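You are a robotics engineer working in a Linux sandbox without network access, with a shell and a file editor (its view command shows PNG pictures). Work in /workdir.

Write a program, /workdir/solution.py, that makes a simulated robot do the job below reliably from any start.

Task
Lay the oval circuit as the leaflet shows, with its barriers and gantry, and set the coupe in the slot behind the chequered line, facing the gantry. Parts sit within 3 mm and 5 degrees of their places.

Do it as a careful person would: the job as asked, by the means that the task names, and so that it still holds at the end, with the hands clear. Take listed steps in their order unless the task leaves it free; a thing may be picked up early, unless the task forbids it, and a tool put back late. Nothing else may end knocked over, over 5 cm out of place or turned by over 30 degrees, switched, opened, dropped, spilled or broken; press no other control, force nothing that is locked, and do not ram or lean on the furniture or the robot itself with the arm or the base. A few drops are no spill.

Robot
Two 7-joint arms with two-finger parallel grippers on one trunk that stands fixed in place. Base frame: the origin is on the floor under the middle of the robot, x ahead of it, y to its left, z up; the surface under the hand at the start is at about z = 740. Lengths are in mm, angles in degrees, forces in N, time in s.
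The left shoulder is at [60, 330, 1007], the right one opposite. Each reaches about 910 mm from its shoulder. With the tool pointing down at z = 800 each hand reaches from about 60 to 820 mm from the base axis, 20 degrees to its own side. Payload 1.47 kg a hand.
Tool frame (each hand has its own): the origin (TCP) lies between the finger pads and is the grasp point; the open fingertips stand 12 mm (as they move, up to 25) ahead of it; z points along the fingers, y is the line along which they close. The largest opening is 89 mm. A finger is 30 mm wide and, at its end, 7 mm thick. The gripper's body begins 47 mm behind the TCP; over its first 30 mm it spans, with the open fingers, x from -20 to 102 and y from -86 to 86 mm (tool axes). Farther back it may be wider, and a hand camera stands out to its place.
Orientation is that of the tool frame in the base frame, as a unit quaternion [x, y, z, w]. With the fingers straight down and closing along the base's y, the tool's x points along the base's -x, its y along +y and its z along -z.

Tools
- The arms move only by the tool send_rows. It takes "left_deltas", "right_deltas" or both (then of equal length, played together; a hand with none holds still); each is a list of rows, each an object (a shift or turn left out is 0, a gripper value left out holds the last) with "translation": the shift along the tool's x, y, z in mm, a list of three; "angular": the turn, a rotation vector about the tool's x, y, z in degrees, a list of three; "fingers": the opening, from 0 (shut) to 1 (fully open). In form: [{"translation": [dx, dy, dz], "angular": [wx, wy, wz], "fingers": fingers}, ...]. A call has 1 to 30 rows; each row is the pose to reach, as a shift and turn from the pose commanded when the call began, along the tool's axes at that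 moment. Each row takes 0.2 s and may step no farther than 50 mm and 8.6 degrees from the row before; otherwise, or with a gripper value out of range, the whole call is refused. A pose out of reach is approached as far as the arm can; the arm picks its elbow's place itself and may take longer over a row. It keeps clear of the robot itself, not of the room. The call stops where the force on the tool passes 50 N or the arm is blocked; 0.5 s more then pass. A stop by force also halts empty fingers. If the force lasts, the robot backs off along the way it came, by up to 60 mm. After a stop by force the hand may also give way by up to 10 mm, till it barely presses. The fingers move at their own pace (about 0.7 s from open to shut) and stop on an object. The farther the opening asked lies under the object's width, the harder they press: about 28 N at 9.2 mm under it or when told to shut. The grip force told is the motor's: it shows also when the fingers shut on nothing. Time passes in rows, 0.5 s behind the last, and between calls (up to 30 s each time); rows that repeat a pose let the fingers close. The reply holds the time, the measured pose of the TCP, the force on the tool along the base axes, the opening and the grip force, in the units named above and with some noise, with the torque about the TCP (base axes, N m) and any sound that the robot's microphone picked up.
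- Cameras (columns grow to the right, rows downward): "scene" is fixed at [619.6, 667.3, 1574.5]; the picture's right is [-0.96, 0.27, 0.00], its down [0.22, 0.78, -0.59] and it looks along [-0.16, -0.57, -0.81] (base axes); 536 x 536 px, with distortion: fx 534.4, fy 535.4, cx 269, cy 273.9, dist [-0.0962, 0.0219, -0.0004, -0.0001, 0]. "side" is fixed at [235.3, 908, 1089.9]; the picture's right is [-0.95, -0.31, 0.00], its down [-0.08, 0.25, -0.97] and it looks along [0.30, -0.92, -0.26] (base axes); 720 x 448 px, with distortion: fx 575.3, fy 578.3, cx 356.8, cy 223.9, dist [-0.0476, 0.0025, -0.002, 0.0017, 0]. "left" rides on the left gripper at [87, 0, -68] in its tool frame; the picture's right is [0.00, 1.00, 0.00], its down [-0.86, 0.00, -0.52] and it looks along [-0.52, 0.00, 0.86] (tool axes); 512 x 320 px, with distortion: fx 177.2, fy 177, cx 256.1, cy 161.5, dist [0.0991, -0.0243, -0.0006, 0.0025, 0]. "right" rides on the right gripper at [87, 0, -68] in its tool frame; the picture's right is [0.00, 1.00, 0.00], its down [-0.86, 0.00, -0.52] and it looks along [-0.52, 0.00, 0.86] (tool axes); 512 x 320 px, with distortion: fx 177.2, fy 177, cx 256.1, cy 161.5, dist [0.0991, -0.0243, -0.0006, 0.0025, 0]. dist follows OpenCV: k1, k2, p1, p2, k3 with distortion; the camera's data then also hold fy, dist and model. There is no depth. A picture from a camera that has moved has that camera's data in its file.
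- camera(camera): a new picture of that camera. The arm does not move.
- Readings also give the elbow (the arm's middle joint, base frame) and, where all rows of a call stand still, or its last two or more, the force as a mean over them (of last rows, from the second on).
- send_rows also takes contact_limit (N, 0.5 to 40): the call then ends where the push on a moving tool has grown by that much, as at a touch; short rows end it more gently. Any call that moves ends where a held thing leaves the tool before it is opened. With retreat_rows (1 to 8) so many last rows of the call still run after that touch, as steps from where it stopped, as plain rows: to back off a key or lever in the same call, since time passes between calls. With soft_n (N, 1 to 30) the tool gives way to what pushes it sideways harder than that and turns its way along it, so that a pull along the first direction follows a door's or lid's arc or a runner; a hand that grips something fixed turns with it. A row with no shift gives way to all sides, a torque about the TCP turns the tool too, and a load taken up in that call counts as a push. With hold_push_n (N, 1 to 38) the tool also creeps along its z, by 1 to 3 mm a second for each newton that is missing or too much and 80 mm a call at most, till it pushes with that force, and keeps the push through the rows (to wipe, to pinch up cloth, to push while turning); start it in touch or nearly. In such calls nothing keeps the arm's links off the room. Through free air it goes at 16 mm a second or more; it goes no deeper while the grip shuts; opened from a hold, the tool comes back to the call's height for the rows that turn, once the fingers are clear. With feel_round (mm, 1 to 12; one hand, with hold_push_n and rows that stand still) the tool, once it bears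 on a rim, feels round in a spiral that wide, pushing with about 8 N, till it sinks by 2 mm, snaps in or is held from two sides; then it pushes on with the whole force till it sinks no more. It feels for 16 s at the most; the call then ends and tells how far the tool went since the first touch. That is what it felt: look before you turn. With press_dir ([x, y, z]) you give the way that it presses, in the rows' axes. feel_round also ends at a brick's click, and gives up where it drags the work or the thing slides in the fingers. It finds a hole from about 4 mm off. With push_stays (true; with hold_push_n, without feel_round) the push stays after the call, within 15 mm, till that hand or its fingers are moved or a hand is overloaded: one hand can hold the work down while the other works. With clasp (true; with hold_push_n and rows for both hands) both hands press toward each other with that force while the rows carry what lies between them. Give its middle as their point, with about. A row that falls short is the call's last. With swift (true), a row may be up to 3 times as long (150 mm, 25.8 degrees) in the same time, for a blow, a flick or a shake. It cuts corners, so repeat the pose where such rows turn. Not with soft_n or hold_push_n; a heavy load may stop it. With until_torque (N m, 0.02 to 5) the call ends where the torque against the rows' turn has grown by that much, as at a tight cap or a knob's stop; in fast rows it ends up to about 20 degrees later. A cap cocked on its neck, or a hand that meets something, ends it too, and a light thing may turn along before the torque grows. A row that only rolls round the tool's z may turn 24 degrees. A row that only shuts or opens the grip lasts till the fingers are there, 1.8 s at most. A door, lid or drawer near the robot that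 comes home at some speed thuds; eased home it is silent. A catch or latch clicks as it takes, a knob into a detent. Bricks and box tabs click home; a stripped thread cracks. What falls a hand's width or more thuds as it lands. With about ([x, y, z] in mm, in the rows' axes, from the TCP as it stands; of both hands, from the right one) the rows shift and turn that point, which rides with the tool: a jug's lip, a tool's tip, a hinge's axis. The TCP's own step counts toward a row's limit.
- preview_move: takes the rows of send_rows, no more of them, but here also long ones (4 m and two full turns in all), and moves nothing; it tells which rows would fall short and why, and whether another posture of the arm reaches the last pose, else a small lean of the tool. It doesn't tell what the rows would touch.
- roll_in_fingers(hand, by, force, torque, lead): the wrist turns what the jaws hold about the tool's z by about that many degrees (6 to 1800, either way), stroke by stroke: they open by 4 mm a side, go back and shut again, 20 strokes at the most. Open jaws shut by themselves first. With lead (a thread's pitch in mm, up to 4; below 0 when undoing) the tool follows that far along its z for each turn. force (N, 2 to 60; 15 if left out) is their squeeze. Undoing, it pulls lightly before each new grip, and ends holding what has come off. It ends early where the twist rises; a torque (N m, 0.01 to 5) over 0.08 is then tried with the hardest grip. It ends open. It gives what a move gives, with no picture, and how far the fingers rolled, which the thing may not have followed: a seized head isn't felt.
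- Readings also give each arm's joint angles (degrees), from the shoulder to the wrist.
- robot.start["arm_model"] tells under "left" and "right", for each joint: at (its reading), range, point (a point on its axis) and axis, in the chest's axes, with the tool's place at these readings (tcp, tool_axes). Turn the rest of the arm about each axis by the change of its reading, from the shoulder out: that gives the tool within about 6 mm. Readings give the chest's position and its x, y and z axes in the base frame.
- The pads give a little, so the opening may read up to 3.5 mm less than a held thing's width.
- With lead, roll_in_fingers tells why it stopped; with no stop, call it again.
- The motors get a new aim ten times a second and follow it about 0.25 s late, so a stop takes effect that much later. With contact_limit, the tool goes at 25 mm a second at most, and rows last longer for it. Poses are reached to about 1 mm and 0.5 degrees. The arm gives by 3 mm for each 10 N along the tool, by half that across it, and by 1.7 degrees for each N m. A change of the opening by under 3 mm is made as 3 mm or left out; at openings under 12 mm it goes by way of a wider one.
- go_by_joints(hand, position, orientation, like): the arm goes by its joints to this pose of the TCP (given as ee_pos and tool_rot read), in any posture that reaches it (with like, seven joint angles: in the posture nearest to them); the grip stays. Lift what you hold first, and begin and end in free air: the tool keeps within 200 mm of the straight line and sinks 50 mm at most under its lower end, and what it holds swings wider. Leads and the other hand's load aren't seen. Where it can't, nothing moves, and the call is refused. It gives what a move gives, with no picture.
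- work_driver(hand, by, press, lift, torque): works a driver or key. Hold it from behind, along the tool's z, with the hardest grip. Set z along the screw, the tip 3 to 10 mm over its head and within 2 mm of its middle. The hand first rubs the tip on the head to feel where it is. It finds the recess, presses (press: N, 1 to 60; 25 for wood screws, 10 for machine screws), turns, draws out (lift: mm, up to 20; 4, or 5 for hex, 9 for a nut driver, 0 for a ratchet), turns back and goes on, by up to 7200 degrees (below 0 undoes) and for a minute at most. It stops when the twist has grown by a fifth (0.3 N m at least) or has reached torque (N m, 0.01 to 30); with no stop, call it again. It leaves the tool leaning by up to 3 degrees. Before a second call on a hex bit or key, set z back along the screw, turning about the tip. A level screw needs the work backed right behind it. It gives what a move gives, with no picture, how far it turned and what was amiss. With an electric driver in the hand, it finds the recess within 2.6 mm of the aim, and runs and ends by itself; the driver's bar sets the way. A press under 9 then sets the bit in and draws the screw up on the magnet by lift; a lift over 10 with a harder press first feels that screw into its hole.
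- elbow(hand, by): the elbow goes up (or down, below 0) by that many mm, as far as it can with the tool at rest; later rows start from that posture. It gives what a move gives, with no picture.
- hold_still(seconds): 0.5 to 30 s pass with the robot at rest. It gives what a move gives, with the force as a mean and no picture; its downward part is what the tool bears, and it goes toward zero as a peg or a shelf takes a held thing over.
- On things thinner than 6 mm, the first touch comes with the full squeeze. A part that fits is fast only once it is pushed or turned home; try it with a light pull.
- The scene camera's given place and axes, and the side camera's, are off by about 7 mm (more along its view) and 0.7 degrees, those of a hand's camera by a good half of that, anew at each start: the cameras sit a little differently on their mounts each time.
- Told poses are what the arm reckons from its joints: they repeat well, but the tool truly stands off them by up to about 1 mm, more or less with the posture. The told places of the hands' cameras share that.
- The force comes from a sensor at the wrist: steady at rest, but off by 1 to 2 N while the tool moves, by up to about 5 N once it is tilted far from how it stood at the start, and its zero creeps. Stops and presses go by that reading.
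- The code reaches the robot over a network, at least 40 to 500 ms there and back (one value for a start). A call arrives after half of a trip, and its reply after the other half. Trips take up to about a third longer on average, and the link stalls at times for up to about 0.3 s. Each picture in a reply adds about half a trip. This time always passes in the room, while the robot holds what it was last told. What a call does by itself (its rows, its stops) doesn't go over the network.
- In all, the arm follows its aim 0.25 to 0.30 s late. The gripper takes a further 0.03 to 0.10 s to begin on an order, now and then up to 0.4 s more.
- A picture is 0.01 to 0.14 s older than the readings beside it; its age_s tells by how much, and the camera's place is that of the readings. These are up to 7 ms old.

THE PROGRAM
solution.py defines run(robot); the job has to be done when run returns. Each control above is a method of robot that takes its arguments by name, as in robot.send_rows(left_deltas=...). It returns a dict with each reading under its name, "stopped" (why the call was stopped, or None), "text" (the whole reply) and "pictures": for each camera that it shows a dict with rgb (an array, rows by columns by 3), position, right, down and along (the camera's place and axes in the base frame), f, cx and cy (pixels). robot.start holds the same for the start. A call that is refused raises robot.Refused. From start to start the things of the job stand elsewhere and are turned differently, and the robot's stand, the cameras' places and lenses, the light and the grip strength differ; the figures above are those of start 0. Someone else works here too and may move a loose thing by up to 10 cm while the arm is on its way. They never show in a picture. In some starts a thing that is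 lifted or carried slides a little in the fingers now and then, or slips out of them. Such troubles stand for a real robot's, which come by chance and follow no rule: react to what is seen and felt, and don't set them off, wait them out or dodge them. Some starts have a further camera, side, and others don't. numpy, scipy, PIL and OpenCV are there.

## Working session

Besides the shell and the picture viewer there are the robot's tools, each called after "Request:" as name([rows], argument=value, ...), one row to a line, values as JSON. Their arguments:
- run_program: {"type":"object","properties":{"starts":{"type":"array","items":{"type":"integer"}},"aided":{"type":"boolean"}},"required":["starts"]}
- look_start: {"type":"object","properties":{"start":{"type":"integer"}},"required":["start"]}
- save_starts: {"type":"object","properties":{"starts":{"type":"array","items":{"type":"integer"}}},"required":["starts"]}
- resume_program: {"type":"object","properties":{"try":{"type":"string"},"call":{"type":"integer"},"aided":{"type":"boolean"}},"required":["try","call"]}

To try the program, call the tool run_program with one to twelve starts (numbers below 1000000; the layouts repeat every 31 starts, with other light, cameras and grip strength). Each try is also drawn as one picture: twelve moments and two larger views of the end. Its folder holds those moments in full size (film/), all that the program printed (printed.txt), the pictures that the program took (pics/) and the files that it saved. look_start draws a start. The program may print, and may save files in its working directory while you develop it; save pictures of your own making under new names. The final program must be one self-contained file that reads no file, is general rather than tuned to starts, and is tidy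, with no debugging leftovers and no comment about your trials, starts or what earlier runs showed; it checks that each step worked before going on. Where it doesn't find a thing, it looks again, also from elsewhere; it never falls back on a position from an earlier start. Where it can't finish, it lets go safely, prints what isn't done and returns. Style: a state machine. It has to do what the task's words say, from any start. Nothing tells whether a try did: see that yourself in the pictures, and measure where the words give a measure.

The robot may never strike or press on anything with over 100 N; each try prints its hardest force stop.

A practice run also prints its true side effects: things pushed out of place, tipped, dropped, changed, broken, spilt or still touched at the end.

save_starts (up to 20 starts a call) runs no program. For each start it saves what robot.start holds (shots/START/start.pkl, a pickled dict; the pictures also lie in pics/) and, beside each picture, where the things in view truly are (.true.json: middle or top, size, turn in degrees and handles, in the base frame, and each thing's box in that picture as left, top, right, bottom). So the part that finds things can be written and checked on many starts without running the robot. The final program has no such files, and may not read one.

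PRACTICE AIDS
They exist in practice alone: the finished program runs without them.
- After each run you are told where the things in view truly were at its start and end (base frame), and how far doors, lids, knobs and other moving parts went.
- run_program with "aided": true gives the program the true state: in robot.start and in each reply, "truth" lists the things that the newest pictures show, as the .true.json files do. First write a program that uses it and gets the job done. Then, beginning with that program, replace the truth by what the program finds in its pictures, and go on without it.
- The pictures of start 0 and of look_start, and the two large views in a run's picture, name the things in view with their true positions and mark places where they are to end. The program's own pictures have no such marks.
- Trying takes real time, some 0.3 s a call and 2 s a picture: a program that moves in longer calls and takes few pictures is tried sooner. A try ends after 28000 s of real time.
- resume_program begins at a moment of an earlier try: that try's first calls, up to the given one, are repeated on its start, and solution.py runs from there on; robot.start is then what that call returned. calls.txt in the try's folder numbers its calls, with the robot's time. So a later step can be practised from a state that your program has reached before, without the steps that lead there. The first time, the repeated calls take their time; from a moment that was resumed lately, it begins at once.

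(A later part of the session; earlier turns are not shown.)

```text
z 85 err [0.43 0.51 0.  ] [0.11 0.04 0.01]
z 85 err [-0.08  0.02 -0.3 ] [0.11 0.04 0.01]
z 85 err [-0.18  0.12 -0.5 ] [-0.38 -0.28  0.01]
z 78 err [ 0.32 -0.59  0.8 ] [0.11 0.04 0.01]
z 78 err [-0.17  0.62 -0.2 ] [0.11 0.04 0.01]
z 78 err [ 0.12 -0.59 -0.3 ] [0.11 0.04 0.01]
z 70 err [-0.58  0.12  0.6 ] [-0.11 -0.04  0.01]
z 70 err [ 0.52  0.01 -0.4 ] [-0.32 -0.13  0.01]
z 70 err [-0.28 -0.48 -0.4 ] [0.11 0.04 0.01]

start 29: the program ran to its end; ended at 65 s after 40 calls; force stops 0; side effects: none; picture: runs/008_start29/film.png
truly, at the start (base frame, mm): curved track piece middle [452.0, -236.0, 755.0], turned 135.0 degrees; crash barrier middle [681.0, -65.0, 754.0], turned -90.0 degrees; curved track piece middle [442.0, 391.0, 755.0], turned -11.0 degrees; crash barrier middle [681.0, 315.0, 754.0], turned -90.0 degrees; curved track piece middle [422.0, -2.0, 755.0], turned 88.0 degrees; crash barrier middle [681.0, -210.0, 754.0], turned -90.0 degrees; curved track piece middle [443.0, 263.0, 755.0], turned -175.0 degrees; crash barrier middle [696.0, 483.0, 753.0], turned 19.0 degrees; short track piece middle [528.0, 524.0, 751.0], turned -175.0 degrees; short track piece middle [508.0, 67.0, 751.0], turned -79.0 degrees; start gantry middle [615.0, 490.0, 774.0], turned 0.0 degrees; racing coupe middle [613.0, -259.0, 759.0], turned -96.0 degrees; circuit work board middle [540.0, 125.0, 745.0], turned -90.0 degrees; terminal track middle [632.0, 125.0, 758.0], turned -90.0 degrees; circuit leaflet middle [824.0, 144.0, 873.0], turned -93.0 degrees
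truly, at the end (base frame, mm): curved track piece middle [452.0, -236.0, 755.0], turned 135.0 degrees; crash barrier middle [681.0, -65.0, 754.0], turned -90.0 degrees; curved track piece middle [442.0, 391.0, 755.0], turned -11.0 degrees; crash barrier middle [681.0, 315.0, 754.0], turned -90.0 degrees; curved track piece middle [422.0, -2.0, 755.0], turned 88.0 degrees; crash barrier middle [681.0, -210.0, 754.0], turned -90.0 degrees; curved track piece middle [443.0, 263.0, 755.0], turned -175.0 degrees; crash barrier middle [696.0, 483.0, 753.0], turned 19.0 degrees; short track piece middle [528.0, 524.0, 751.0], turned -175.0 degrees; short track piece middle [508.0, 67.0, 751.0], turned -79.0 degrees; start gantry middle [615.0, 490.0, 774.0], turned 0.0 degrees; racing coupe middle [613.0, -259.0, 759.0], turned -96.0 degrees; circuit work board middle [540.0, 125.0, 745.0], turned -90.0 degrees; terminal track middle [632.0, 125.0, 758.0], turned -90.0 degrees; circuit leaflet middle [824.0, 144.0, 873.0], turned -93.0 degrees
True
left True [-29.4  -8.3  28.7 140.2   5.2  47.2 175.6] doubt 0.20648305350303664 [-3.57 -5.06 -2.3  -0.42  0.39  0.06]
left True [ 14.5  18.  -16.1 109.4   5.9  53.3 175.6] doubt 0.17607583838017205 [-3.95 -5.58 -2.63 -0.51  0.32  0.  ]
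left True [-11.4  10.   -3.9 119.7   0.7  50.3  74.2] doubt 0.17319038615746296 [-0.58  5.82  3.92 -0.38  0.34 -0.  ]
left True [ 11.5   8.9   0.6 121.1  -0.3  50.1 102.2] doubt 0.18490960396027906 [ -1.25 -36.97 -21.89  -0.32   0.32   0.  ]
right True [  27.9    4.3    2.7  126.9   -0.3   48.9 -149. ] doubt 0.20312060083980638 [-3.82 -3.03 -6.23 -0.19 -0.25  0.01]
right True [  22.6   26.5    1.2   95.8   -0.7   57.9 -155.9] doubt 0.20838028451561075 [-4.06 -3.63 -6.73 -0.34 -0.21  0.07]
right True [ 17.3   9.   -4.6 120.9   0.9  50.  102.1] doubt 0.3235537441875755 [ 7.68 -3.39 -6.53 -0.06 -0.24  0.02]
right True [ 35.6  26.2   0.   96.4  -0.1  57.4 125.4] doubt 0.16890289072294712 [ 7.55 38.11 18.87 -0.33 -0.24  0.02]
[539.17 123.72 746.  ] 0.38819314117344156 [array([ 1.19, -2.56, -0.88, -0.39,  0.53, -0.3 ]), array([ 0.7 ,  2.18, -2.94, -0.22, -0.03, -0.29])]
[ 0.72 -0.26 -0.27  0.02 -0.06 -0.03]
[0.15 0.25 0.06 0.12 0.   0.02]
[ 0.   -3.9  -2.14 -0.01 -0.01  0.03]
[-1.03 38.74 23.91 -0.07  0.    0.02]
[ 0.45 -0.06  0.13 -0.04  0.02  0.03]
[-0.26  0.54  0.64  0.12 -0.02 -0.03]
[ 0.63  1.16  0.92 -0.16  0.    0.02]
[ -0.91 -40.21 -24.71   0.11   0.01   0.02]
z 85 err [-0.29 -0.42  0.4 ] [0.19 0.17 0.05]
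z 85 err [ 0.81  0.28 -0.3 ] [0.19 0.17 0.05]
z 85 err [-0.79 -0.01  1.1 ] [-0.07 -0.47 -0.05]
z 78 err [ 0.21 -0.22 -0.4 ] [-0.26 -0.02  0.05]
z 78 err [ 0.11 -0.42 -0.4 ] [ 0.15  0.06 -0.05]
z 78 err [-0.59  0.39  0.7 ] [ 0.3   0.13 -0.05]
z 70 err [ 0.41 -0.62 -0.2 ] [-0.26 -0.02  0.05]
z 70 err [ 0.42  1.18 -0.4 ] [-0.26 -0.02  0.05]
z 70 err [ 0.1  -0.72  0.4 ] [0.3  0.13 0.05]
z 85 err [0.81 0.39 0.6 ] [0.3  0.13 0.05]
z 85 err [-0.4 -0.5  0.3] [-0.15 -0.06  0.05]
z 85 err [-0.09  1.1  -0.9 ] [-0.26 -0.02  0.05]
z 78 err [-0.2 -0.2  0.2] [ 0.3   0.13 -0.05]
z 78 err [-0.3 -0.4  0.1] [-0.26 -0.02  0.05]
z 78 err [0.91 0.39 0.6 ] [ 0.15  0.06 -0.05]
z 70 err [-0.5 -0.6 -1.1] [ 0.11 -0.04  0.05]
z 70 err [0.7 0.1 0.2] [0.   0.   0.05]
z 70 err [-0.79  0.51  0.1 ] [-0.11  0.04  0.05]

start 30: the program ran to its end; ended at 81 s after 40 calls; force stops 0; side effects: none; picture: runs/008_start30/film.png
truly, at the start (base frame, mm): curved track piece middle [408.0, -171.0, 755.0], turned 87.0 degrees; crash barrier middle [681.0, -115.0, 754.0], turned -90.0 degrees; curved track piece middle [473.0, 194.0, 755.0], turned 130.0 degrees; crash barrier middle [680.0, 265.0, 754.0], turned -90.0 degrees; curved track piece middle [521.0, -241.0, 755.0], turned -90.0 degrees; crash barrier middle [681.0, -260.0, 754.0], turned -90.0 degrees; curved track piece middle [434.0, 501.0, 755.0], turned 91.0 degrees; crash barrier middle [686.0, 478.0, 754.0], turned 111.0 degrees; short track piece middle [604.0, 272.0, 751.0], turned -85.0 degrees; short track piece middle [494.0, -7.0, 751.0], turned 57.0 degrees; start gantry middle [598.0, 457.0, 774.0], turned 0.0 degrees; racing coupe middle [616.0, -227.0, 757.0], turned 22.0 degrees; circuit work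 board middle [540.0, 75.0, 745.0], turned -90.0 degrees; terminal track middle [632.0, 75.0, 758.0], turned -90.0 degrees; circuit leaflet middle [820.0, -17.0, 873.0], turned -92.0 degrees
truly, at the end (base frame, mm): curved track piece middle [408.0, -171.0, 755.0], turned 87.0 degrees; crash barrier middle [681.0, -115.0, 754.0], turned -90.0 degrees; curved track piece middle [473.0, 194.0, 755.0], turned 130.0 degrees; crash barrier middle [680.0, 265.0, 754.0], turned -90.0 degrees; curved track piece middle [521.0, -241.0, 755.0], turned -90.0 degrees; crash barrier middle [681.0, -260.0, 754.0], turned -90.0 degrees; curved track piece middle [434.0, 501.0, 755.0], turned 91.0 degrees; crash barrier middle [686.0, 478.0, 754.0], turned 111.0 degrees; short track piece middle [604.0, 272.0, 751.0], turned -85.0 degrees; short track piece middle [494.0, -7.0, 751.0], turned 57.0 degrees; start gantry middle [598.0, 457.0, 774.0], turned 0.0 degrees; racing coupe middle [616.0, -227.0, 757.0], turned 22.0 degrees; circuit work board middle [540.0, 75.0, 745.0], turned -90.0 degrees; terminal track middle [632.0, 75.0, 758.0], turned -90.0 degrees; circuit leaflet middle [820.0, -17.0, 873.0], turned -92.0 degrees
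True
left True [   5.3   -5.1    0.5  138.     0.2   47.3 -174.4] doubt 0.17893495306686388 [ 0.23  2.9  -5.01 -0.55 -0.13 -0.29]
left True [   4.1   19.5    0.3  106.4    0.    54.3 -175.7] doubt 0.1995163863982236 [ 0.62  2.64 -5.12 -0.56 -0.17 -0.31]
left True [ -7.7   9.7  -2.2 120.    0.5  50.1  79.9] doubt 0.23459660042880529 [ 5.13  1.17 -6.23 -0.56 -0.15 -0.33]
left True [ 16.4  12.2   0.6 116.6  -0.3  51.  107.1] doubt 0.17021777066695917 [  5.18 -41.71 -32.4   -0.45  -0.16  -0.32]
right True [  25.2    2.    -0.1  129.6    0.    48.6 -154.9] doubt 0.1684780935478406 [-2.21  3.86 -6.57 -0.17  0.32  0.56]
right True [  20.2   25.1   -1.3   97.9    0.7   57.3 -161.2] doubt 0.20864312298297683 [-2.66  4.43 -6.42 -0.09  0.3   0.55]
right True [ 10.8   9.3  -3.5 120.7   0.7  50.   97. ] doubt 0.3189604469512328 [-4.11 -1.44 -9.62 -0.02  0.19  0.46]
right True [ 31.1  22.9   0.1 101.5  -0.1  55.5 121.3] doubt 0.15891970184201618 [-4.3  40.85 15.95 -0.18  0.12  0.42]
[540.17  73.79 746.  ] 0.22019716752422344 [array([ 0.51, -0.93, -7.4 , -0.51, -0.04, -0.48]), array([-2.25,  2.04, -7.55, -0.11,  0.33,  0.3 ])]
[ 0.63 -0.26 -0.26  0.04 -0.02 -0.  ]
[-0.3  -0.01 -0.15  0.05  0.02  0.01]
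[ 0.37 -1.82 -1.03  0.04  0.    0.03]
[-0.73 40.84 25.48 -0.06  0.01  0.02]
[ 0.3   0.31  0.3   0.06 -0.1  -0.08]
[ 0.22 -0.25  0.14 -0.02 -0.08 -0.07]
[ 0.21  3.21  1.91 -0.09  0.03  0.03]
[ -0.74 -39.   -23.79   0.07   0.1    0.07]
z 85 err [ 0.29 -0.63  0.2 ] [ 0.06 -0.15 -0.11]
z 85 err [-0.8   0.07  0.1 ] [ 0.02  0.36 -0.01]
z 85 err [0.5  0.57 0.4 ] [ 0.06 -0.15  0.5 ]
z 78 err [ 0.39 -0.73 -0.3 ] [-0.4  -0.08 -0.26]
z 78 err [-0.4   0.27 -0.7 ] [ 0.11 -0.04 -0.26]
z 78 err [-0.5   0.07  0.3 ] [0.02 0.36 0.25]
z 70 err [0.4  0.07 0.3 ] [ 0.11 -0.04  0.25]
z 70 err [0.3  0.07 0.4 ] [ 0.11 -0.04 -0.26]
z 70 err [ 0.2  -0.03 -0.9 ] [ 0.11 -0.04 -0.26]
z 85 err [-0.2  -0.14 -0.3 ] [-0.04  0.11 -0.06]
z 85 err [-0.2  -0.24  0.8 ] [-0.04  0.11 -0.06]
z 85 err [-0.3  -0.04 -0.4 ] [-0.04  0.11 -0.06]
z 78 err [ 0.   -0.04  0.3 ] [ 0.03 -0.36 -0.06]
z 78 err [-0.   -0.14 -0.9 ] [-0.04  0.11 -0.06]
z 78 err [0.4  0.56 0.8 ] [-0.    0.   -0.06]
z 70 err [0.2  0.06 0.5 ] [0.   0.   0.45]
z 70 err [-0.   -0.14 -0.4 ] [-0.04  0.11 -0.06]
z 70 err [-0.   -0.14 -0.4 ] [-0.04  0.11 -0.06]

start 13: the program ran to its end; ended at 73 s after 40 calls; force stops 0; side effects: none; picture: runs/008_start13/film.png
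truly, at the start (base frame, mm): curved track piece middle [436.0, -219.0, 755.0], turned -104.0 degrees; crash barrier middle [708.0, -81.0, 754.0], turned 80.0 degrees; curved track piece middle [453.0, 463.0, 755.0], turned -100.0 degrees; crash barrier middle [730.0, 265.0, 754.0], turned -90.0 degrees; curved track piece middle [579.0, -270.0, 755.0], turned -75.0 degrees; crash barrier middle [731.0, -260.0, 754.0], turned -90.0 degrees; curved track piece middle [587.0, 408.0, 755.0], turned 86.0 degrees; crash barrier middle [730.0, 410.0, 754.0], turned -90.0 degrees; short track piece middle [525.0, 236.0, 751.0], turned -85.0 degrees; short track piece middle [518.0, 56.0, 751.0], turned 126.0 degrees; start gantry middle [680.0, 379.0, 774.0], turned -31.0 degrees; racing coupe middle [665.0, -291.0, 759.0], turned -90.0 degrees; circuit work board middle [590.0, 75.0, 745.0], turned -90.0 degrees; terminal track middle [682.0, 75.0, 758.0], turned -90.0 degrees
truly, at the end (base frame, mm): curved track piece middle [436.0, -219.0, 755.0], turned -104.0 degrees; crash barrier middle [708.0, -81.0, 754.0], turned 80.0 degrees; curved track piece middle [453.0, 463.0, 755.0], turned -100.0 degrees; crash barrier middle [730.0, 265.0, 754.0], turned -90.0 degrees; curved track piece middle [579.0, -270.0, 755.0], turned -75.0 degrees; crash barrier middle [731.0, -260.0, 754.0], turned -90.0 degrees; curved track piece middle [587.0, 408.0, 755.0], turned 86.0 degrees; crash barrier middle [730.0, 410.0, 754.0], turned -90.0 degrees; short track piece middle [525.0, 236.0, 751.0], turned -85.0 degrees; short track piece middle [518.0, 56.0, 751.0], turned 126.0 degrees; start gantry middle [680.0, 379.0, 774.0], turned -31.0 degrees; racing coupe middle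 [665.0, -291.0, 759.0], turned -90.0 degrees; circuit work board middle [590.0, 75.0, 745.0], turned -90.0 degrees; terminal track middle [682.0, 75.0, 758.0], turned -90.0 degrees; circuit leaflet middle [886.0, 109.0, 873.0], turned -92.0 degrees
True
left True [   4.6    3.3   -0.5  128.2    0.2   48.5 -176. ] doubt 0.20374271369599053 [13.56  1.36 -3.01 -0.03  0.28 -0.02]
left True [  -0.5   28.2    4.4   93.4   -2.3   58.6 -175.5] doubt 0.21373510876442275 [13.24  1.77 -3.    0.08  0.28 -0.01]
left True [ -7.8  18.2  -2.4 108.3   1.2  53.4  79.4] doubt 0.3189573166624545 [ 7.16 -6.39 -7.89 -0.04  0.17 -0.07]
left True [ 15.   20.   -0.5 105.7   0.2  54.3 104.4] doubt 0.16166040076646618 [  7.21 -49.49 -33.8   -0.08   0.15  -0.14]
right True [  21.9   10.2    1.7  119.4   -0.3   50.5 -156.1] doubt 0.15425817203144632 [ 4.82  0.46 -5.15 -0.09 -0.04 -0.33]
right True [  17.4   34.6    1.3   83.1   -0.7   62.5 -161. ] doubt 0.20228131951815084 [ 4.33  0.5  -5.11 -0.1  -0.05 -0.33]
right True [  8.7  17.6  -1.1 109.1   0.4  53.1  97.6] doubt 0.29465279640907466 [-3.11  5.17 -2.23  0.01 -0.17 -0.41]
right True [ 29.9  31.7  -0.4  87.7   0.2  60.5 119.4] doubt 0.1405639107085081 [-4.02 47.97 23.72 -0.02 -0.05 -0.4 ]
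[590.39  73.64 746.  ] 0.32386546101414 [array([ 4.09, -0.63, -4.44, -0.02,  0.37, -0.32]), array([-4.53,  0.64, -4.89, -0.05,  0.09, -0.62])]
[ 0.34  0.06 -0.19  0.01 -0.08 -0.02]
[-0.13 -0.36 -0.21 -0.09 -0.07 -0.04]
[ 0.54 -1.79 -1.12  0.03  0.03  0.03]
[-1.   41.26 24.85  0.06  0.06  0.09]
[ 0.45  0.07  0.22  0.04 -0.04 -0.02]
[ 0.15  0.03  0.18  0.05 -0.03 -0.02]
[-0.17  3.03  1.9  -0.06  0.09  0.06]
[ -0.29 -39.77 -24.05  -0.03  -0.03   0.06]
z 85 err [0.57 0.3  0.  ] [-0.  0. -0.]
z 85 err [ 0.16 -0.59 -0.1 ] [-0.  0. -0.]
z 85 err [-0.53  0.51 -0.1 ] [-0.  0. -0.]
z 78 err [-0.54 -0.39  0.7 ] [ 0.16  0.   -0.  ]
z 78 err [ 0.76 -0.4  -0.8 ] [ 0.16  0.   -0.  ]
z 78 err [-0.33  1.01  0.1 ] [-0.57 -0.24 -0.  ]
z 70 err [-0.64 -0.29  0.2 ] [ 0.24  0.08 -0.  ]
z 70 err [ 0.86 -0.5   0.3 ] [ 0.24  0.08 -0.  ]
z 70 err [-0.53  0.41 -0.9 ] [-0.24 -0.08 -0.  ]
z 85 err [1.24 0.19 0.2 ] [0.04 0.11 0.1 ]
z 85 err [-0.57 -0.1  -0.8 ] [-0.17 -0.42 -0.37]
z 85 err [ 0.13 -0.1   0.4 ] [0.15 0.06 0.1 ]
z 78 err [-0.46  0.4   0.4 ] [0.04 0.11 0.1 ]
z 78 err [ 0.63 -0.4   0.  ] [0.15 0.06 0.1 ]
z 78 err [-0.26  0.    0.1 ] [0.04 0.11 0.1 ]
z 70 err [ 0.04  0.   -0.4 ] [-0.17 -0.42 -0.37]
z 70 err [-0.07 -0.1  -0.4 ] [0.04 0.11 0.1 ]
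z 70 err [0.14 0.3  0.7 ] [0.04 0.11 0.1 ]

start 14: the program ran to its end; ended at 71 s after 40 calls; force stops 0; side effects: none; picture: runs/008_start14/film.png
truly, at the start (base frame, mm): curved track piece middle [486.0, 53.0, 755.0], turned -64.0 degrees; crash barrier middle [681.0, -115.0, 754.0], turned -90.0 degrees; curved track piece middle [412.0, 422.0, 755.0], turned 96.0 degrees; crash barrier middle [674.0, 216.0, 754.0], turned 75.0 degrees; curved track piece middle [437.0, -268.0, 755.0], turned 59.0 degrees; crash barrier middle [681.0, -260.0, 754.0], turned -90.0 degrees; curved track piece middle [521.0, 389.0, 755.0], turned -90.0 degrees; crash barrier middle [680.0, 410.0, 754.0], turned -90.0 degrees; short track piece middle [544.0, 217.0, 751.0], turned 153.0 degrees; short track piece middle [519.0, -115.0, 751.0], turned -1.0 degrees; start gantry middle [611.0, 407.0, 774.0], turned -52.0 degrees; racing coupe middle [615.0, -291.0, 759.0], turned -90.0 degrees; circuit work board middle [540.0, 75.0, 745.0], turned -90.0 degrees; terminal track middle [632.0, 75.0, 758.0], turned -90.0 degrees; circuit leaflet middle [844.0, 55.0, 873.0], turned -84.0 degrees
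truly, at the end (base frame, mm): curved track piece middle [486.0, 53.0, 755.0], turned -64.0 degrees; crash barrier middle [681.0, -115.0, 754.0], turned -90.0 degrees; curved track piece middle [412.0, 422.0, 755.0], turned 96.0 degrees; crash barrier middle [674.0, 216.0, 754.0], turned 75.0 degrees; curved track piece middle [437.0, -268.0, 755.0], turned 59.0 degrees; crash barrier middle [681.0, -260.0, 754.0], turned -90.0 degrees; curved track piece middle [521.0, 389.0, 755.0], turned -90.0 degrees; crash barrier middle [680.0, 410.0, 754.0], turned -90.0 degrees; short track piece middle [544.0, 217.0, 751.0], turned 153.0 degrees; short track piece middle [519.0, -115.0, 751.0], turned -1.0 degrees; start gantry middle [611.0, 407.0, 774.0], turned -52.0 degrees; racing coupe middle [615.0, -291.0, 759.0], turned -90.0 degrees; circuit work board middle [540.0, 75.0, 745.0], turned -90.0 degrees; terminal track middle [632.0, 75.0, 758.0], turned -90.0 degrees; circuit leaflet middle [844.0, 55.0, 873.0], turned -84.0 degrees
True
left True [   8.    -5.6   -1.7  138.4   -0.2   47.4 -173.4] doubt 0.16731846072918047 [-4.69  4.17  0.24 -0.18  0.18  0.02]
left True [   6.5   18.8   -2.   107.5    0.7   53.9 -175.8] doubt 0.1742312905574524 [-4.64  4.32 -0.03 -0.13  0.08  0.  ]
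left True [ -4.1   9.   -5.7 121.    1.4  49.9  79.3] doubt 0.27815168466443246 [ 0.96  7.86  2.16  0.    0.09 -0.02]
left True [ 17.6  12.   -0.2 116.9  -0.1  51.1 107.4] doubt 0.18547944875634045 [  0.71 -35.42 -23.99  -0.05   0.1   -0.03]
right True [  19.6    1.1    5.2  130.9   -0.2   47.9 -155.2] doubt 0.15104332925169212 [-5.42 -5.07  6.12 -0.27  0.06  0.11]
right True [  18.8   24.1    0.1   99.6   -0.1   56.3 -161.1] doubt 0.17613194058257634 [-5.14 -5.31  6.   -0.4   0.01  0.15]
right True [  7.2   8.6  -0.1 121.4  -0.1  49.9  97.2] doubt 0.20592091744544277 [-1.3  -9.47  3.54 -0.35 -0.1  -0.01]
right True [ 31.6  22.4  -0.4 102.2  -0.1  55.5 121.3] doubt 0.15789396377293782 [-1.31 33.35 29.12 -0.41 -0.08  0.03]
[539.76  73.8  746.  ] 0.25904276446796476 [array([-1.51,  2.66, -0.96, -0.09,  0.24, -0.22]), array([-2.18, -4.76,  6.37, -0.35,  0.1 , -0.15])]
[ 0.61 -0.06 -0.33  0.09 -0.08 -0.02]
[-0.07 -0.21 -0.06  0.04  0.02 -0.  ]
[ 0.18 -2.39 -1.39 -0.09  0.02  0.02]
[-0.69 40.89 24.77 -0.04  0.    0.03]
[ 0.69  0.09  0.12 -0.08 -0.09 -0.03]
[-0.22  0.33  0.24  0.06 -0.04 -0.07]
[0.34 1.87 1.14 0.   0.07 0.08]
[ -0.75 -40.77 -24.75   0.07   0.05   0.04]
z 85 err [-0.47  0.33  0.2 ] [-0.    0.16 -0.07]
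z 85 err [-0.37  0.33  0.2 ] [-0.    0.16 -0.07]
z 85 err [-0.37  0.23  0.2 ] [-0.    0.16 -0.07]
z 78 err [ 0.53 -0.17 -0.6 ] [ 0.   -0.16  0.26]
z 78 err [ 0.53  0.13 -0.2 ] [-0.08 -0.08  0.26]
z 78 err [0.14 0.93 0.6 ] [-0.08 -0.08 -0.23]
z 70 err [-0.07 -0.57 -0.3 ] [-0.08 -0.08 -0.23]
z 70 err [-0.67 -0.06  0.8 ] [0.24 0.41 0.26]
z 70 err [ 0.13 -0.57 -0.6 ] [-0.16 -0.32 -0.23]
z 85 err [ 1.12 -0.16  0.2 ] [0.19 0.17 0.18]
z 85 err [-1.17  0.25  0.  ] [-0.26 -0.02 -0.33]
z 85 err [ 0.62 -0.16 -0.4 ] [ 0.49 -0.32  0.18]
z 78 err [ 0.12 -0.06 -0.3 ] [-0.26 -0.02  0.18]
z 78 err [-0.08 -0.16 -0.4 ] [ 0.34  0.23 -0.33]
z 78 err [-0.18 -0.15  0.6 ] [-0.26 -0.02  0.18]
z 70 err [ 0.33  0.14 -0.2 ] [-0.11  0.04  0.18]
z 70 err [ 0.43  0.14 -0.2 ] [ 0.34  0.23 -0.33]
z 70 err [-0.57  0.35  0.1 ] [-0.17 -0.42  0.03]
```

```bash
cd /workdir && ls && wc -l src/*.py && cat build.sh && cat src/a_geometry.py src/b_models.py
```

```text
base2.py
base_explore.py
build.sh
cal.py
cal5.pkl
cal7.pkl
cal7.py
core.py
dv.py
ex1.py
geo.py
kin.py
leaf.py
m1.py
mont.py
pics
rec.py
ruler.py
runs
shots
solution.py
src
start0
t1.py
t2.py
t3.py
tab.py
tune.py
v
   67 src/a_geometry.py
  188 src/b_models.py
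  179 src/c_vision.py
  123 src/d_mat.py
  190 src/f_arm.py
  747 total
#!/bin/bash
cd /workdir; cat src/[a-y]_*.py > core.py
import itertools
from collections import namedtuple

import cv2
import numpy as np
from scipy.ndimage import gaussian_filter1d, map_coordinates
from scipy.optimize import least_squares
from scipy.spatial import ConvexHull, cKDTree
from scipy.spatial.transform import Rotation


# ---------------------------------------------------------------- poses (4 x 4, mm and degrees)

def rigid(rotation, shift):
    pose = np.eye(4)
    pose[:3, :3], pose[:3, 3] = rotation, shift
    return pose


def frame(x=0.0, y=0.0, z=0.0, yaw=0.0, pitch=0.0, roll=0.0):
    return rigid(Rotation.from_euler("ZYX", [yaw, pitch, roll], degrees=True).as_matrix(), [x, y, z])


def inverse(pose):
    return rigid(pose[:3, :3].T, -pose[:3, :3].T @ pose[:3, 3])


def apply(pose, points):
    return np.asarray(points) @ pose[:3, :3].T + pose[:3, 3]


def nudge(step):
    """The pose made of a shift and a rotation vector."""
    return rigid(Rotation.from_rotvec(step[3:], degrees=True).as_matrix(), step[:3])


def step_between(first, second):
    """The shift and rotation vector from one pose to another, in the first one's axes."""
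    change = inverse(first) @ second
    return np.r_[change[:3, 3], Rotation.from_matrix(change[:3, :3]).as_rotvec(degrees=True)]


def gap_between(first, second):
    """Distance and angle between two poses."""
    step = step_between(first, second)
    return np.linalg.norm(step[:3]), np.linalg.norm(step[3:])


def yaw_of(pose):
    return np.degrees(np.arctan2(pose[1, 0], pose[0, 0]))


def tilt_of(pose):
    return np.degrees(np.arccos(np.clip(pose[2, 2], -1, 1)))


def wrap(angle):
    return (angle + 180) % 360 - 180


def raised(pose, by):
    return rigid(pose[:3, :3], pose[:3, 3] + [0, 0, by])


def levelled(pose, z):
    return frame(pose[0, 3], pose[1, 3], z, yaw_of(pose))


# ---------------------------------------------------------------- the set's parts
# Each part's frame lies in the middle of its underside; the fingers close along its y.

Solid = namedtuple("Solid", "points faces normals offsets caps")

DARK, SLOT, WHITE, RAIL, RED, YELLOW, ORANGE, BLACK, TEAL = range(9)
PALETTE = np.float32([[78, 80, 86], [25, 27, 29], [215, 212, 205], [170, 165, 155], [165, 60, 55],
                      [175, 145, 40], [185, 92, 40], [40, 38, 36], [55, 105, 118]])
MAT_COLOUR = np.float32([88, 150, 100])

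TRACK_HEIGHT = 10.0
HALF_WIDTH = 27.9
CURVE_RADIUS = 85.0
SHORT_LENGTH = 65.0
BARRIER_RADIUS = 113.4
BARRIER_HOLE = (37.1, 11.45)
GANTRY_PEGS = (46.0, 23.5)
COUPE_PLACE = -12.8


def prism(outline, bottom, top):
    """An upright solid on a counter-clockwise outline."""
    outline = np.array(outline, float)
    count = len(outline)
    points = np.vstack([np.c_[outline, np.full(count, z)] for z in (bottom, top)])
    edges = np.roll(outline, -1, 0) - outline
    normals = np.c_[edges[:, 1], -edges[:, 0], np.zeros(count)] / np.hypot(*edges.T)[:, None]
    normals = np.vstack([normals, [0, 0, -1], [0, 0, 1]])
    faces = [[i, (i + 1) % count, (i + 1) % count + count, i + count] for i in range(count)]
    faces += [list(range(count)), list(range(count, 2 * count))]
    offsets = np.array([normal @ points[face[0]] for normal, face in zip(normals, faces)])
    return Solid(points, faces, normals, offsets, 2)


def hull(points):
    shape = ConvexHull(np.array(points, float))
    return Solid(shape.points, list(shape.simplices), shape.equations[:, :3], -shape.equations[:, 3], 0)


def box(x, y, z):
    (x0, x1), (y0, y1) = sorted(x), sorted(y)
    return prism([(x0, y0), (x1, y0), (x1, y1), (x0, y1)], *sorted(z))


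def arc(radius, first, last, count, centre):
    """Points on a circle round (0, centre); the angles count from the lowest point."""
    angles = np.radians(np.linspace(first, last, count))
    return list(zip(radius * np.sin(angles), centre - radius * np.cos(angles)))


def disc(x, y, radius):
    return [(x + radius * np.cos(a), y + radius * np.sin(a)) for a in np.arange(10) * np.pi / 5]


def peg(x, y):
    return prism(disc(x, y, 1.9), TRACK_HEIGHT, TRACK_HEIGHT + 7.5)


def track_solids(ends, right_edge=(), left_edge=()):
    """A piece of track; each end's frame points outward and has a dovetail tab and a socket."""
    end = [(-0.3, -HALF_WIDTH), (-0.3, 13.5), (-7.6, 11.3), (-7.6, 23.7), (-0.3, 21.5), (-0.3, HALF_WIDTH)]
    tab = [(0, -21, 0), (0, -14, 0), (7, -23, 0), (7, -12, 0), (0, -21, 7), (0, -14, 7), (7, -23, 7), (7, -12, 7),
           (0, -19.5, 9.8), (0, -15.5, 9.8), (5, -20.5, 9.8), (5, -14.5, 9.8)]
    front, back = (list(apply(pose, np.c_[end, np.zeros(len(end))])[:, :2]) for pose in ends)
    outline = front + list(left_edge) + back + list(right_edge)
    return [prism(outline, 0, TRACK_HEIGHT)] + [hull(apply(pose, tab)) for pose in ends]


def paint_track(across, z, normal):
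    paint = np.full(len(z), DARK, np.uint8)
    top = (normal[:, 2] > 0.99) & (abs(z - TRACK_HEIGHT) < 0.1)
    across = abs(across)
    paint[top & (across < 1.55)] = SLOT
    paint[top & (abs(across - 7.4) < 0.47)] = RAIL
    paint[top & (abs(across - 26.3) < 0.82)] = WHITE
    paint[abs(normal[:, 2]) < 0.1] = BLACK
    return paint, top


def paint_short(x, y, z, normal):
    return paint_track(y, z, normal)[0]


def paint_curve(x, y, z, normal):
    radius = np.hypot(x, CURVE_RADIUS - y)
    paint, top = paint_track(radius - CURVE_RADIUS, z, normal)
    block = np.rint(np.degrees(np.arctan2(x, CURVE_RADIUS - y)) / 6.8)
    kerb = top & (radius > 59.5) & (radius < 65) & (abs(block) < 5)
    paint[kerb] = np.where(block[kerb] % 2, WHITE, RED)
    return paint


def paint_terminal(x, y, z, normal):
    paint, top = paint_track(y, z, normal)
    chequer = top & (abs(x - 29) < 4) & (abs(abs(y) - 16.8) < 8)
    light = (((abs(y) - 8.8) // 4 + (y > 0) + (x > 29)) % 2) == 0
    paint[chequer] = np.where(light[chequer], WHITE, SLOT)
    paint[(y > HALF_WIDTH - 0.2) & (abs(x + 10) < 40.2)] = TEAL
    return paint


def paint_barrier(x, y, z, normal):
    paint = np.full(len(z), WHITE, np.uint8)
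    wall = (abs(np.hypot(x, BARRIER_RADIUS - y) - BARRIER_RADIUS) < 1.4) & (abs(normal[:, 1]) > 0.8)
    paint[wall & (abs(abs(z - 9.1) - 3) < 1.5)] = RED
    paint[(abs(normal[:, 2]) > 0.9) & (np.hypot(abs(x) - BARRIER_HOLE[0], y - BARRIER_HOLE[1]) < 2.3)] = BLACK
    return paint


def paint_gantry(x, y, z, normal):
    paint = np.full(len(z), YELLOW, np.uint8)
    panel = (abs(normal[:, 0]) > 0.9) & (abs(y) < 19) & (abs(z - 47.9) < 4.9)
    paint[panel] = BLACK
    paint[(abs(x) > 5.95) & (z > 41)] = RED
    paint[(normal[:, 2] < -0.9) & (np.hypot(x, abs(y) - GANTRY_PEGS[1]) < 2.3)] = BLACK
    return paint


def paint_coupe(x, y, z, normal):
    paint = np.full(len(z), ORANGE, np.uint8)
    y, upper = abs(y), normal[:, 2] > 0.5
    paint[upper & (abs(y - 2.05) < 1.3) & (x < 34.3)] = BLACK
    paint[upper & (y < 7.7) & ((abs(x + 19.05) < 3.75) | (abs(x - 0.5) < 3))] = BLACK
    paint[upper & (y < 3.3) & (abs(x + 8) < 3.4)] = WHITE
    paint[upper & (y < 1.4) & (abs(x + 8) < 2.1)] = DARK
    paint[(y > 8) & (y < 10.2) & (abs(x + 11) < 10) & (abs(z - 15.3) < 1.5) & ~upper] = BLACK
    wheel = np.minimum(np.hypot(x + 20.3, z - 5.7) / 5.7, np.hypot(x - 18.7, z - 5.2) / 5.2)
    paint[(y > 11) & (wheel < 1.03)] = BLACK
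    paint[(y > 14) & (wheel < 0.6)] = DARK
    paint[normal[:, 2] < -0.95] = BLACK
    return paint


def mirrored(points):
    return [(x, side * y, z) for x, y, z in points for side in (1, -1)]


def coupe_solids():
    sections = [(-35, 11.5, 4, 10.8), (-31, 13.5, 3.3, 12.6), (-21, 16.3, 3, 14), (13, 16.3, 3, 13.3),
                (25, 15, 3, 12.1), (31, 12.5, 3.3, 10.2), (35, 7.5, 4, 7.6)]
    body = [point for x, half, low, high in sections
            for point in ((x, half - 1, low), (x, half, low + 1.5), (x, half, high - 2.5), (x, half - 2.8, high))]
    cabin = [(-31, 9, 12.6), (-22.8, 8.2, 15.6), (-15.3, 8.2, 18.4), (-9, 8.2, 19.6), (-2.5, 8.2, 18.9),
             (3.5, 9.5, 13.3), (-15, 10.3, 13), (-2, 10.3, 13)]
    wheels = [hull([(x, side * y, z) for x, z in disc(axle, radius, radius) for y in (11.5, 16.3)])
              for axle, radius in ((-20.3, 5.7), (18.7, 5.2)) for side in (1, -1)]
    return [hull(mirrored(body)), hull(mirrored(cabin))] + wheels


def barrier_solids():
    wall = (arc(BARRIER_RADIUS + 1.2, -24, 24, 17, BARRIER_RADIUS) + arc(BARRIER_RADIUS - 1.2, 24, -24, 17, BARRIER_RADIUS))
    x, y = BARRIER_HOLE
    return [prism(wall, 0, 16)] + [box((side * x - 4.5, side * x + 4.5), (y - 4.6, y + 4.6), (0, 14)) for side in (1, -1)]


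def gantry_solids():
    solids = [box((-5.85, 5.85), (-28.25, 28.25), (40.7, 55.9))]
    solids += [hull([(x, y, z) for y, z in disc(lamp, 47.9, 2.6) for x in (-6.4, 6.4)]) for lamp in (-13.5, -4.5, 4.5, 13.5)]
    for y in (GANTRY_PEGS[1], -GANTRY_PEGS[1]):
        solids += [box((-3.8, 3.8), (y - 3.4, y + 3.4), (9.8, 40.7)), box((-9.7, 9.7), (y - 4.4, y + 4.4), (0, 9.8))]
    return solids


class Model:
    """A part's shape and paint."""

    def __init__(self, name, solids, paint, ends=()):
        self.name, self.solids, self.paint, self.ends = name, solids, paint, ends
        self.corners = np.vstack([solid.points for solid in solids])
        self.normals = np.vstack([solid.normals for solid in solids]).astype(np.float32)


def straight_ends(length):
    return frame(length / 2), frame(-length / 2, yaw=180)


CURVE_ENDS = tuple(frame(0, CURVE_RADIUS, yaw=45 * side) @ frame(0, -CURVE_RADIUS, yaw=90 - 90 * side) for side in (1, -1))
CURVE = Model("curve", track_solids(CURVE_ENDS, arc(CURVE_RADIUS + HALF_WIDTH, -45, 45, 25, CURVE_RADIUS)[1:-1],
                                    arc(CURVE_RADIUS - HALF_WIDTH, 45, -45, 19, CURVE_RADIUS)[1:-1])
              + [peg(*point) for point in arc(108.5, -20, 20, 2, CURVE_RADIUS)], paint_curve, CURVE_ENDS)
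SHORT = Model("short straight", track_solids(straight_ends(SHORT_LENGTH)), paint_short, straight_ends(SHORT_LENGTH))
TERMINAL = Model("terminal track", track_solids(straight_ends(2 * SHORT_LENGTH)) + [box((-49.3, 29.3), (HALF_WIDTH, 61.3), (0, 23.7))]
                 + [peg(GANTRY_PEGS[0], side * GANTRY_PEGS[1]) for side in (1, -1)], paint_terminal, straight_ends(2 * SHORT_LENGTH))
BARRIER = Model("barrier", barrier_solids(), paint_barrier)
GANTRY = Model("gantry", gantry_solids(), paint_gantry)
COUPE = Model("coupe", coupe_solids(), paint_coupe)
```

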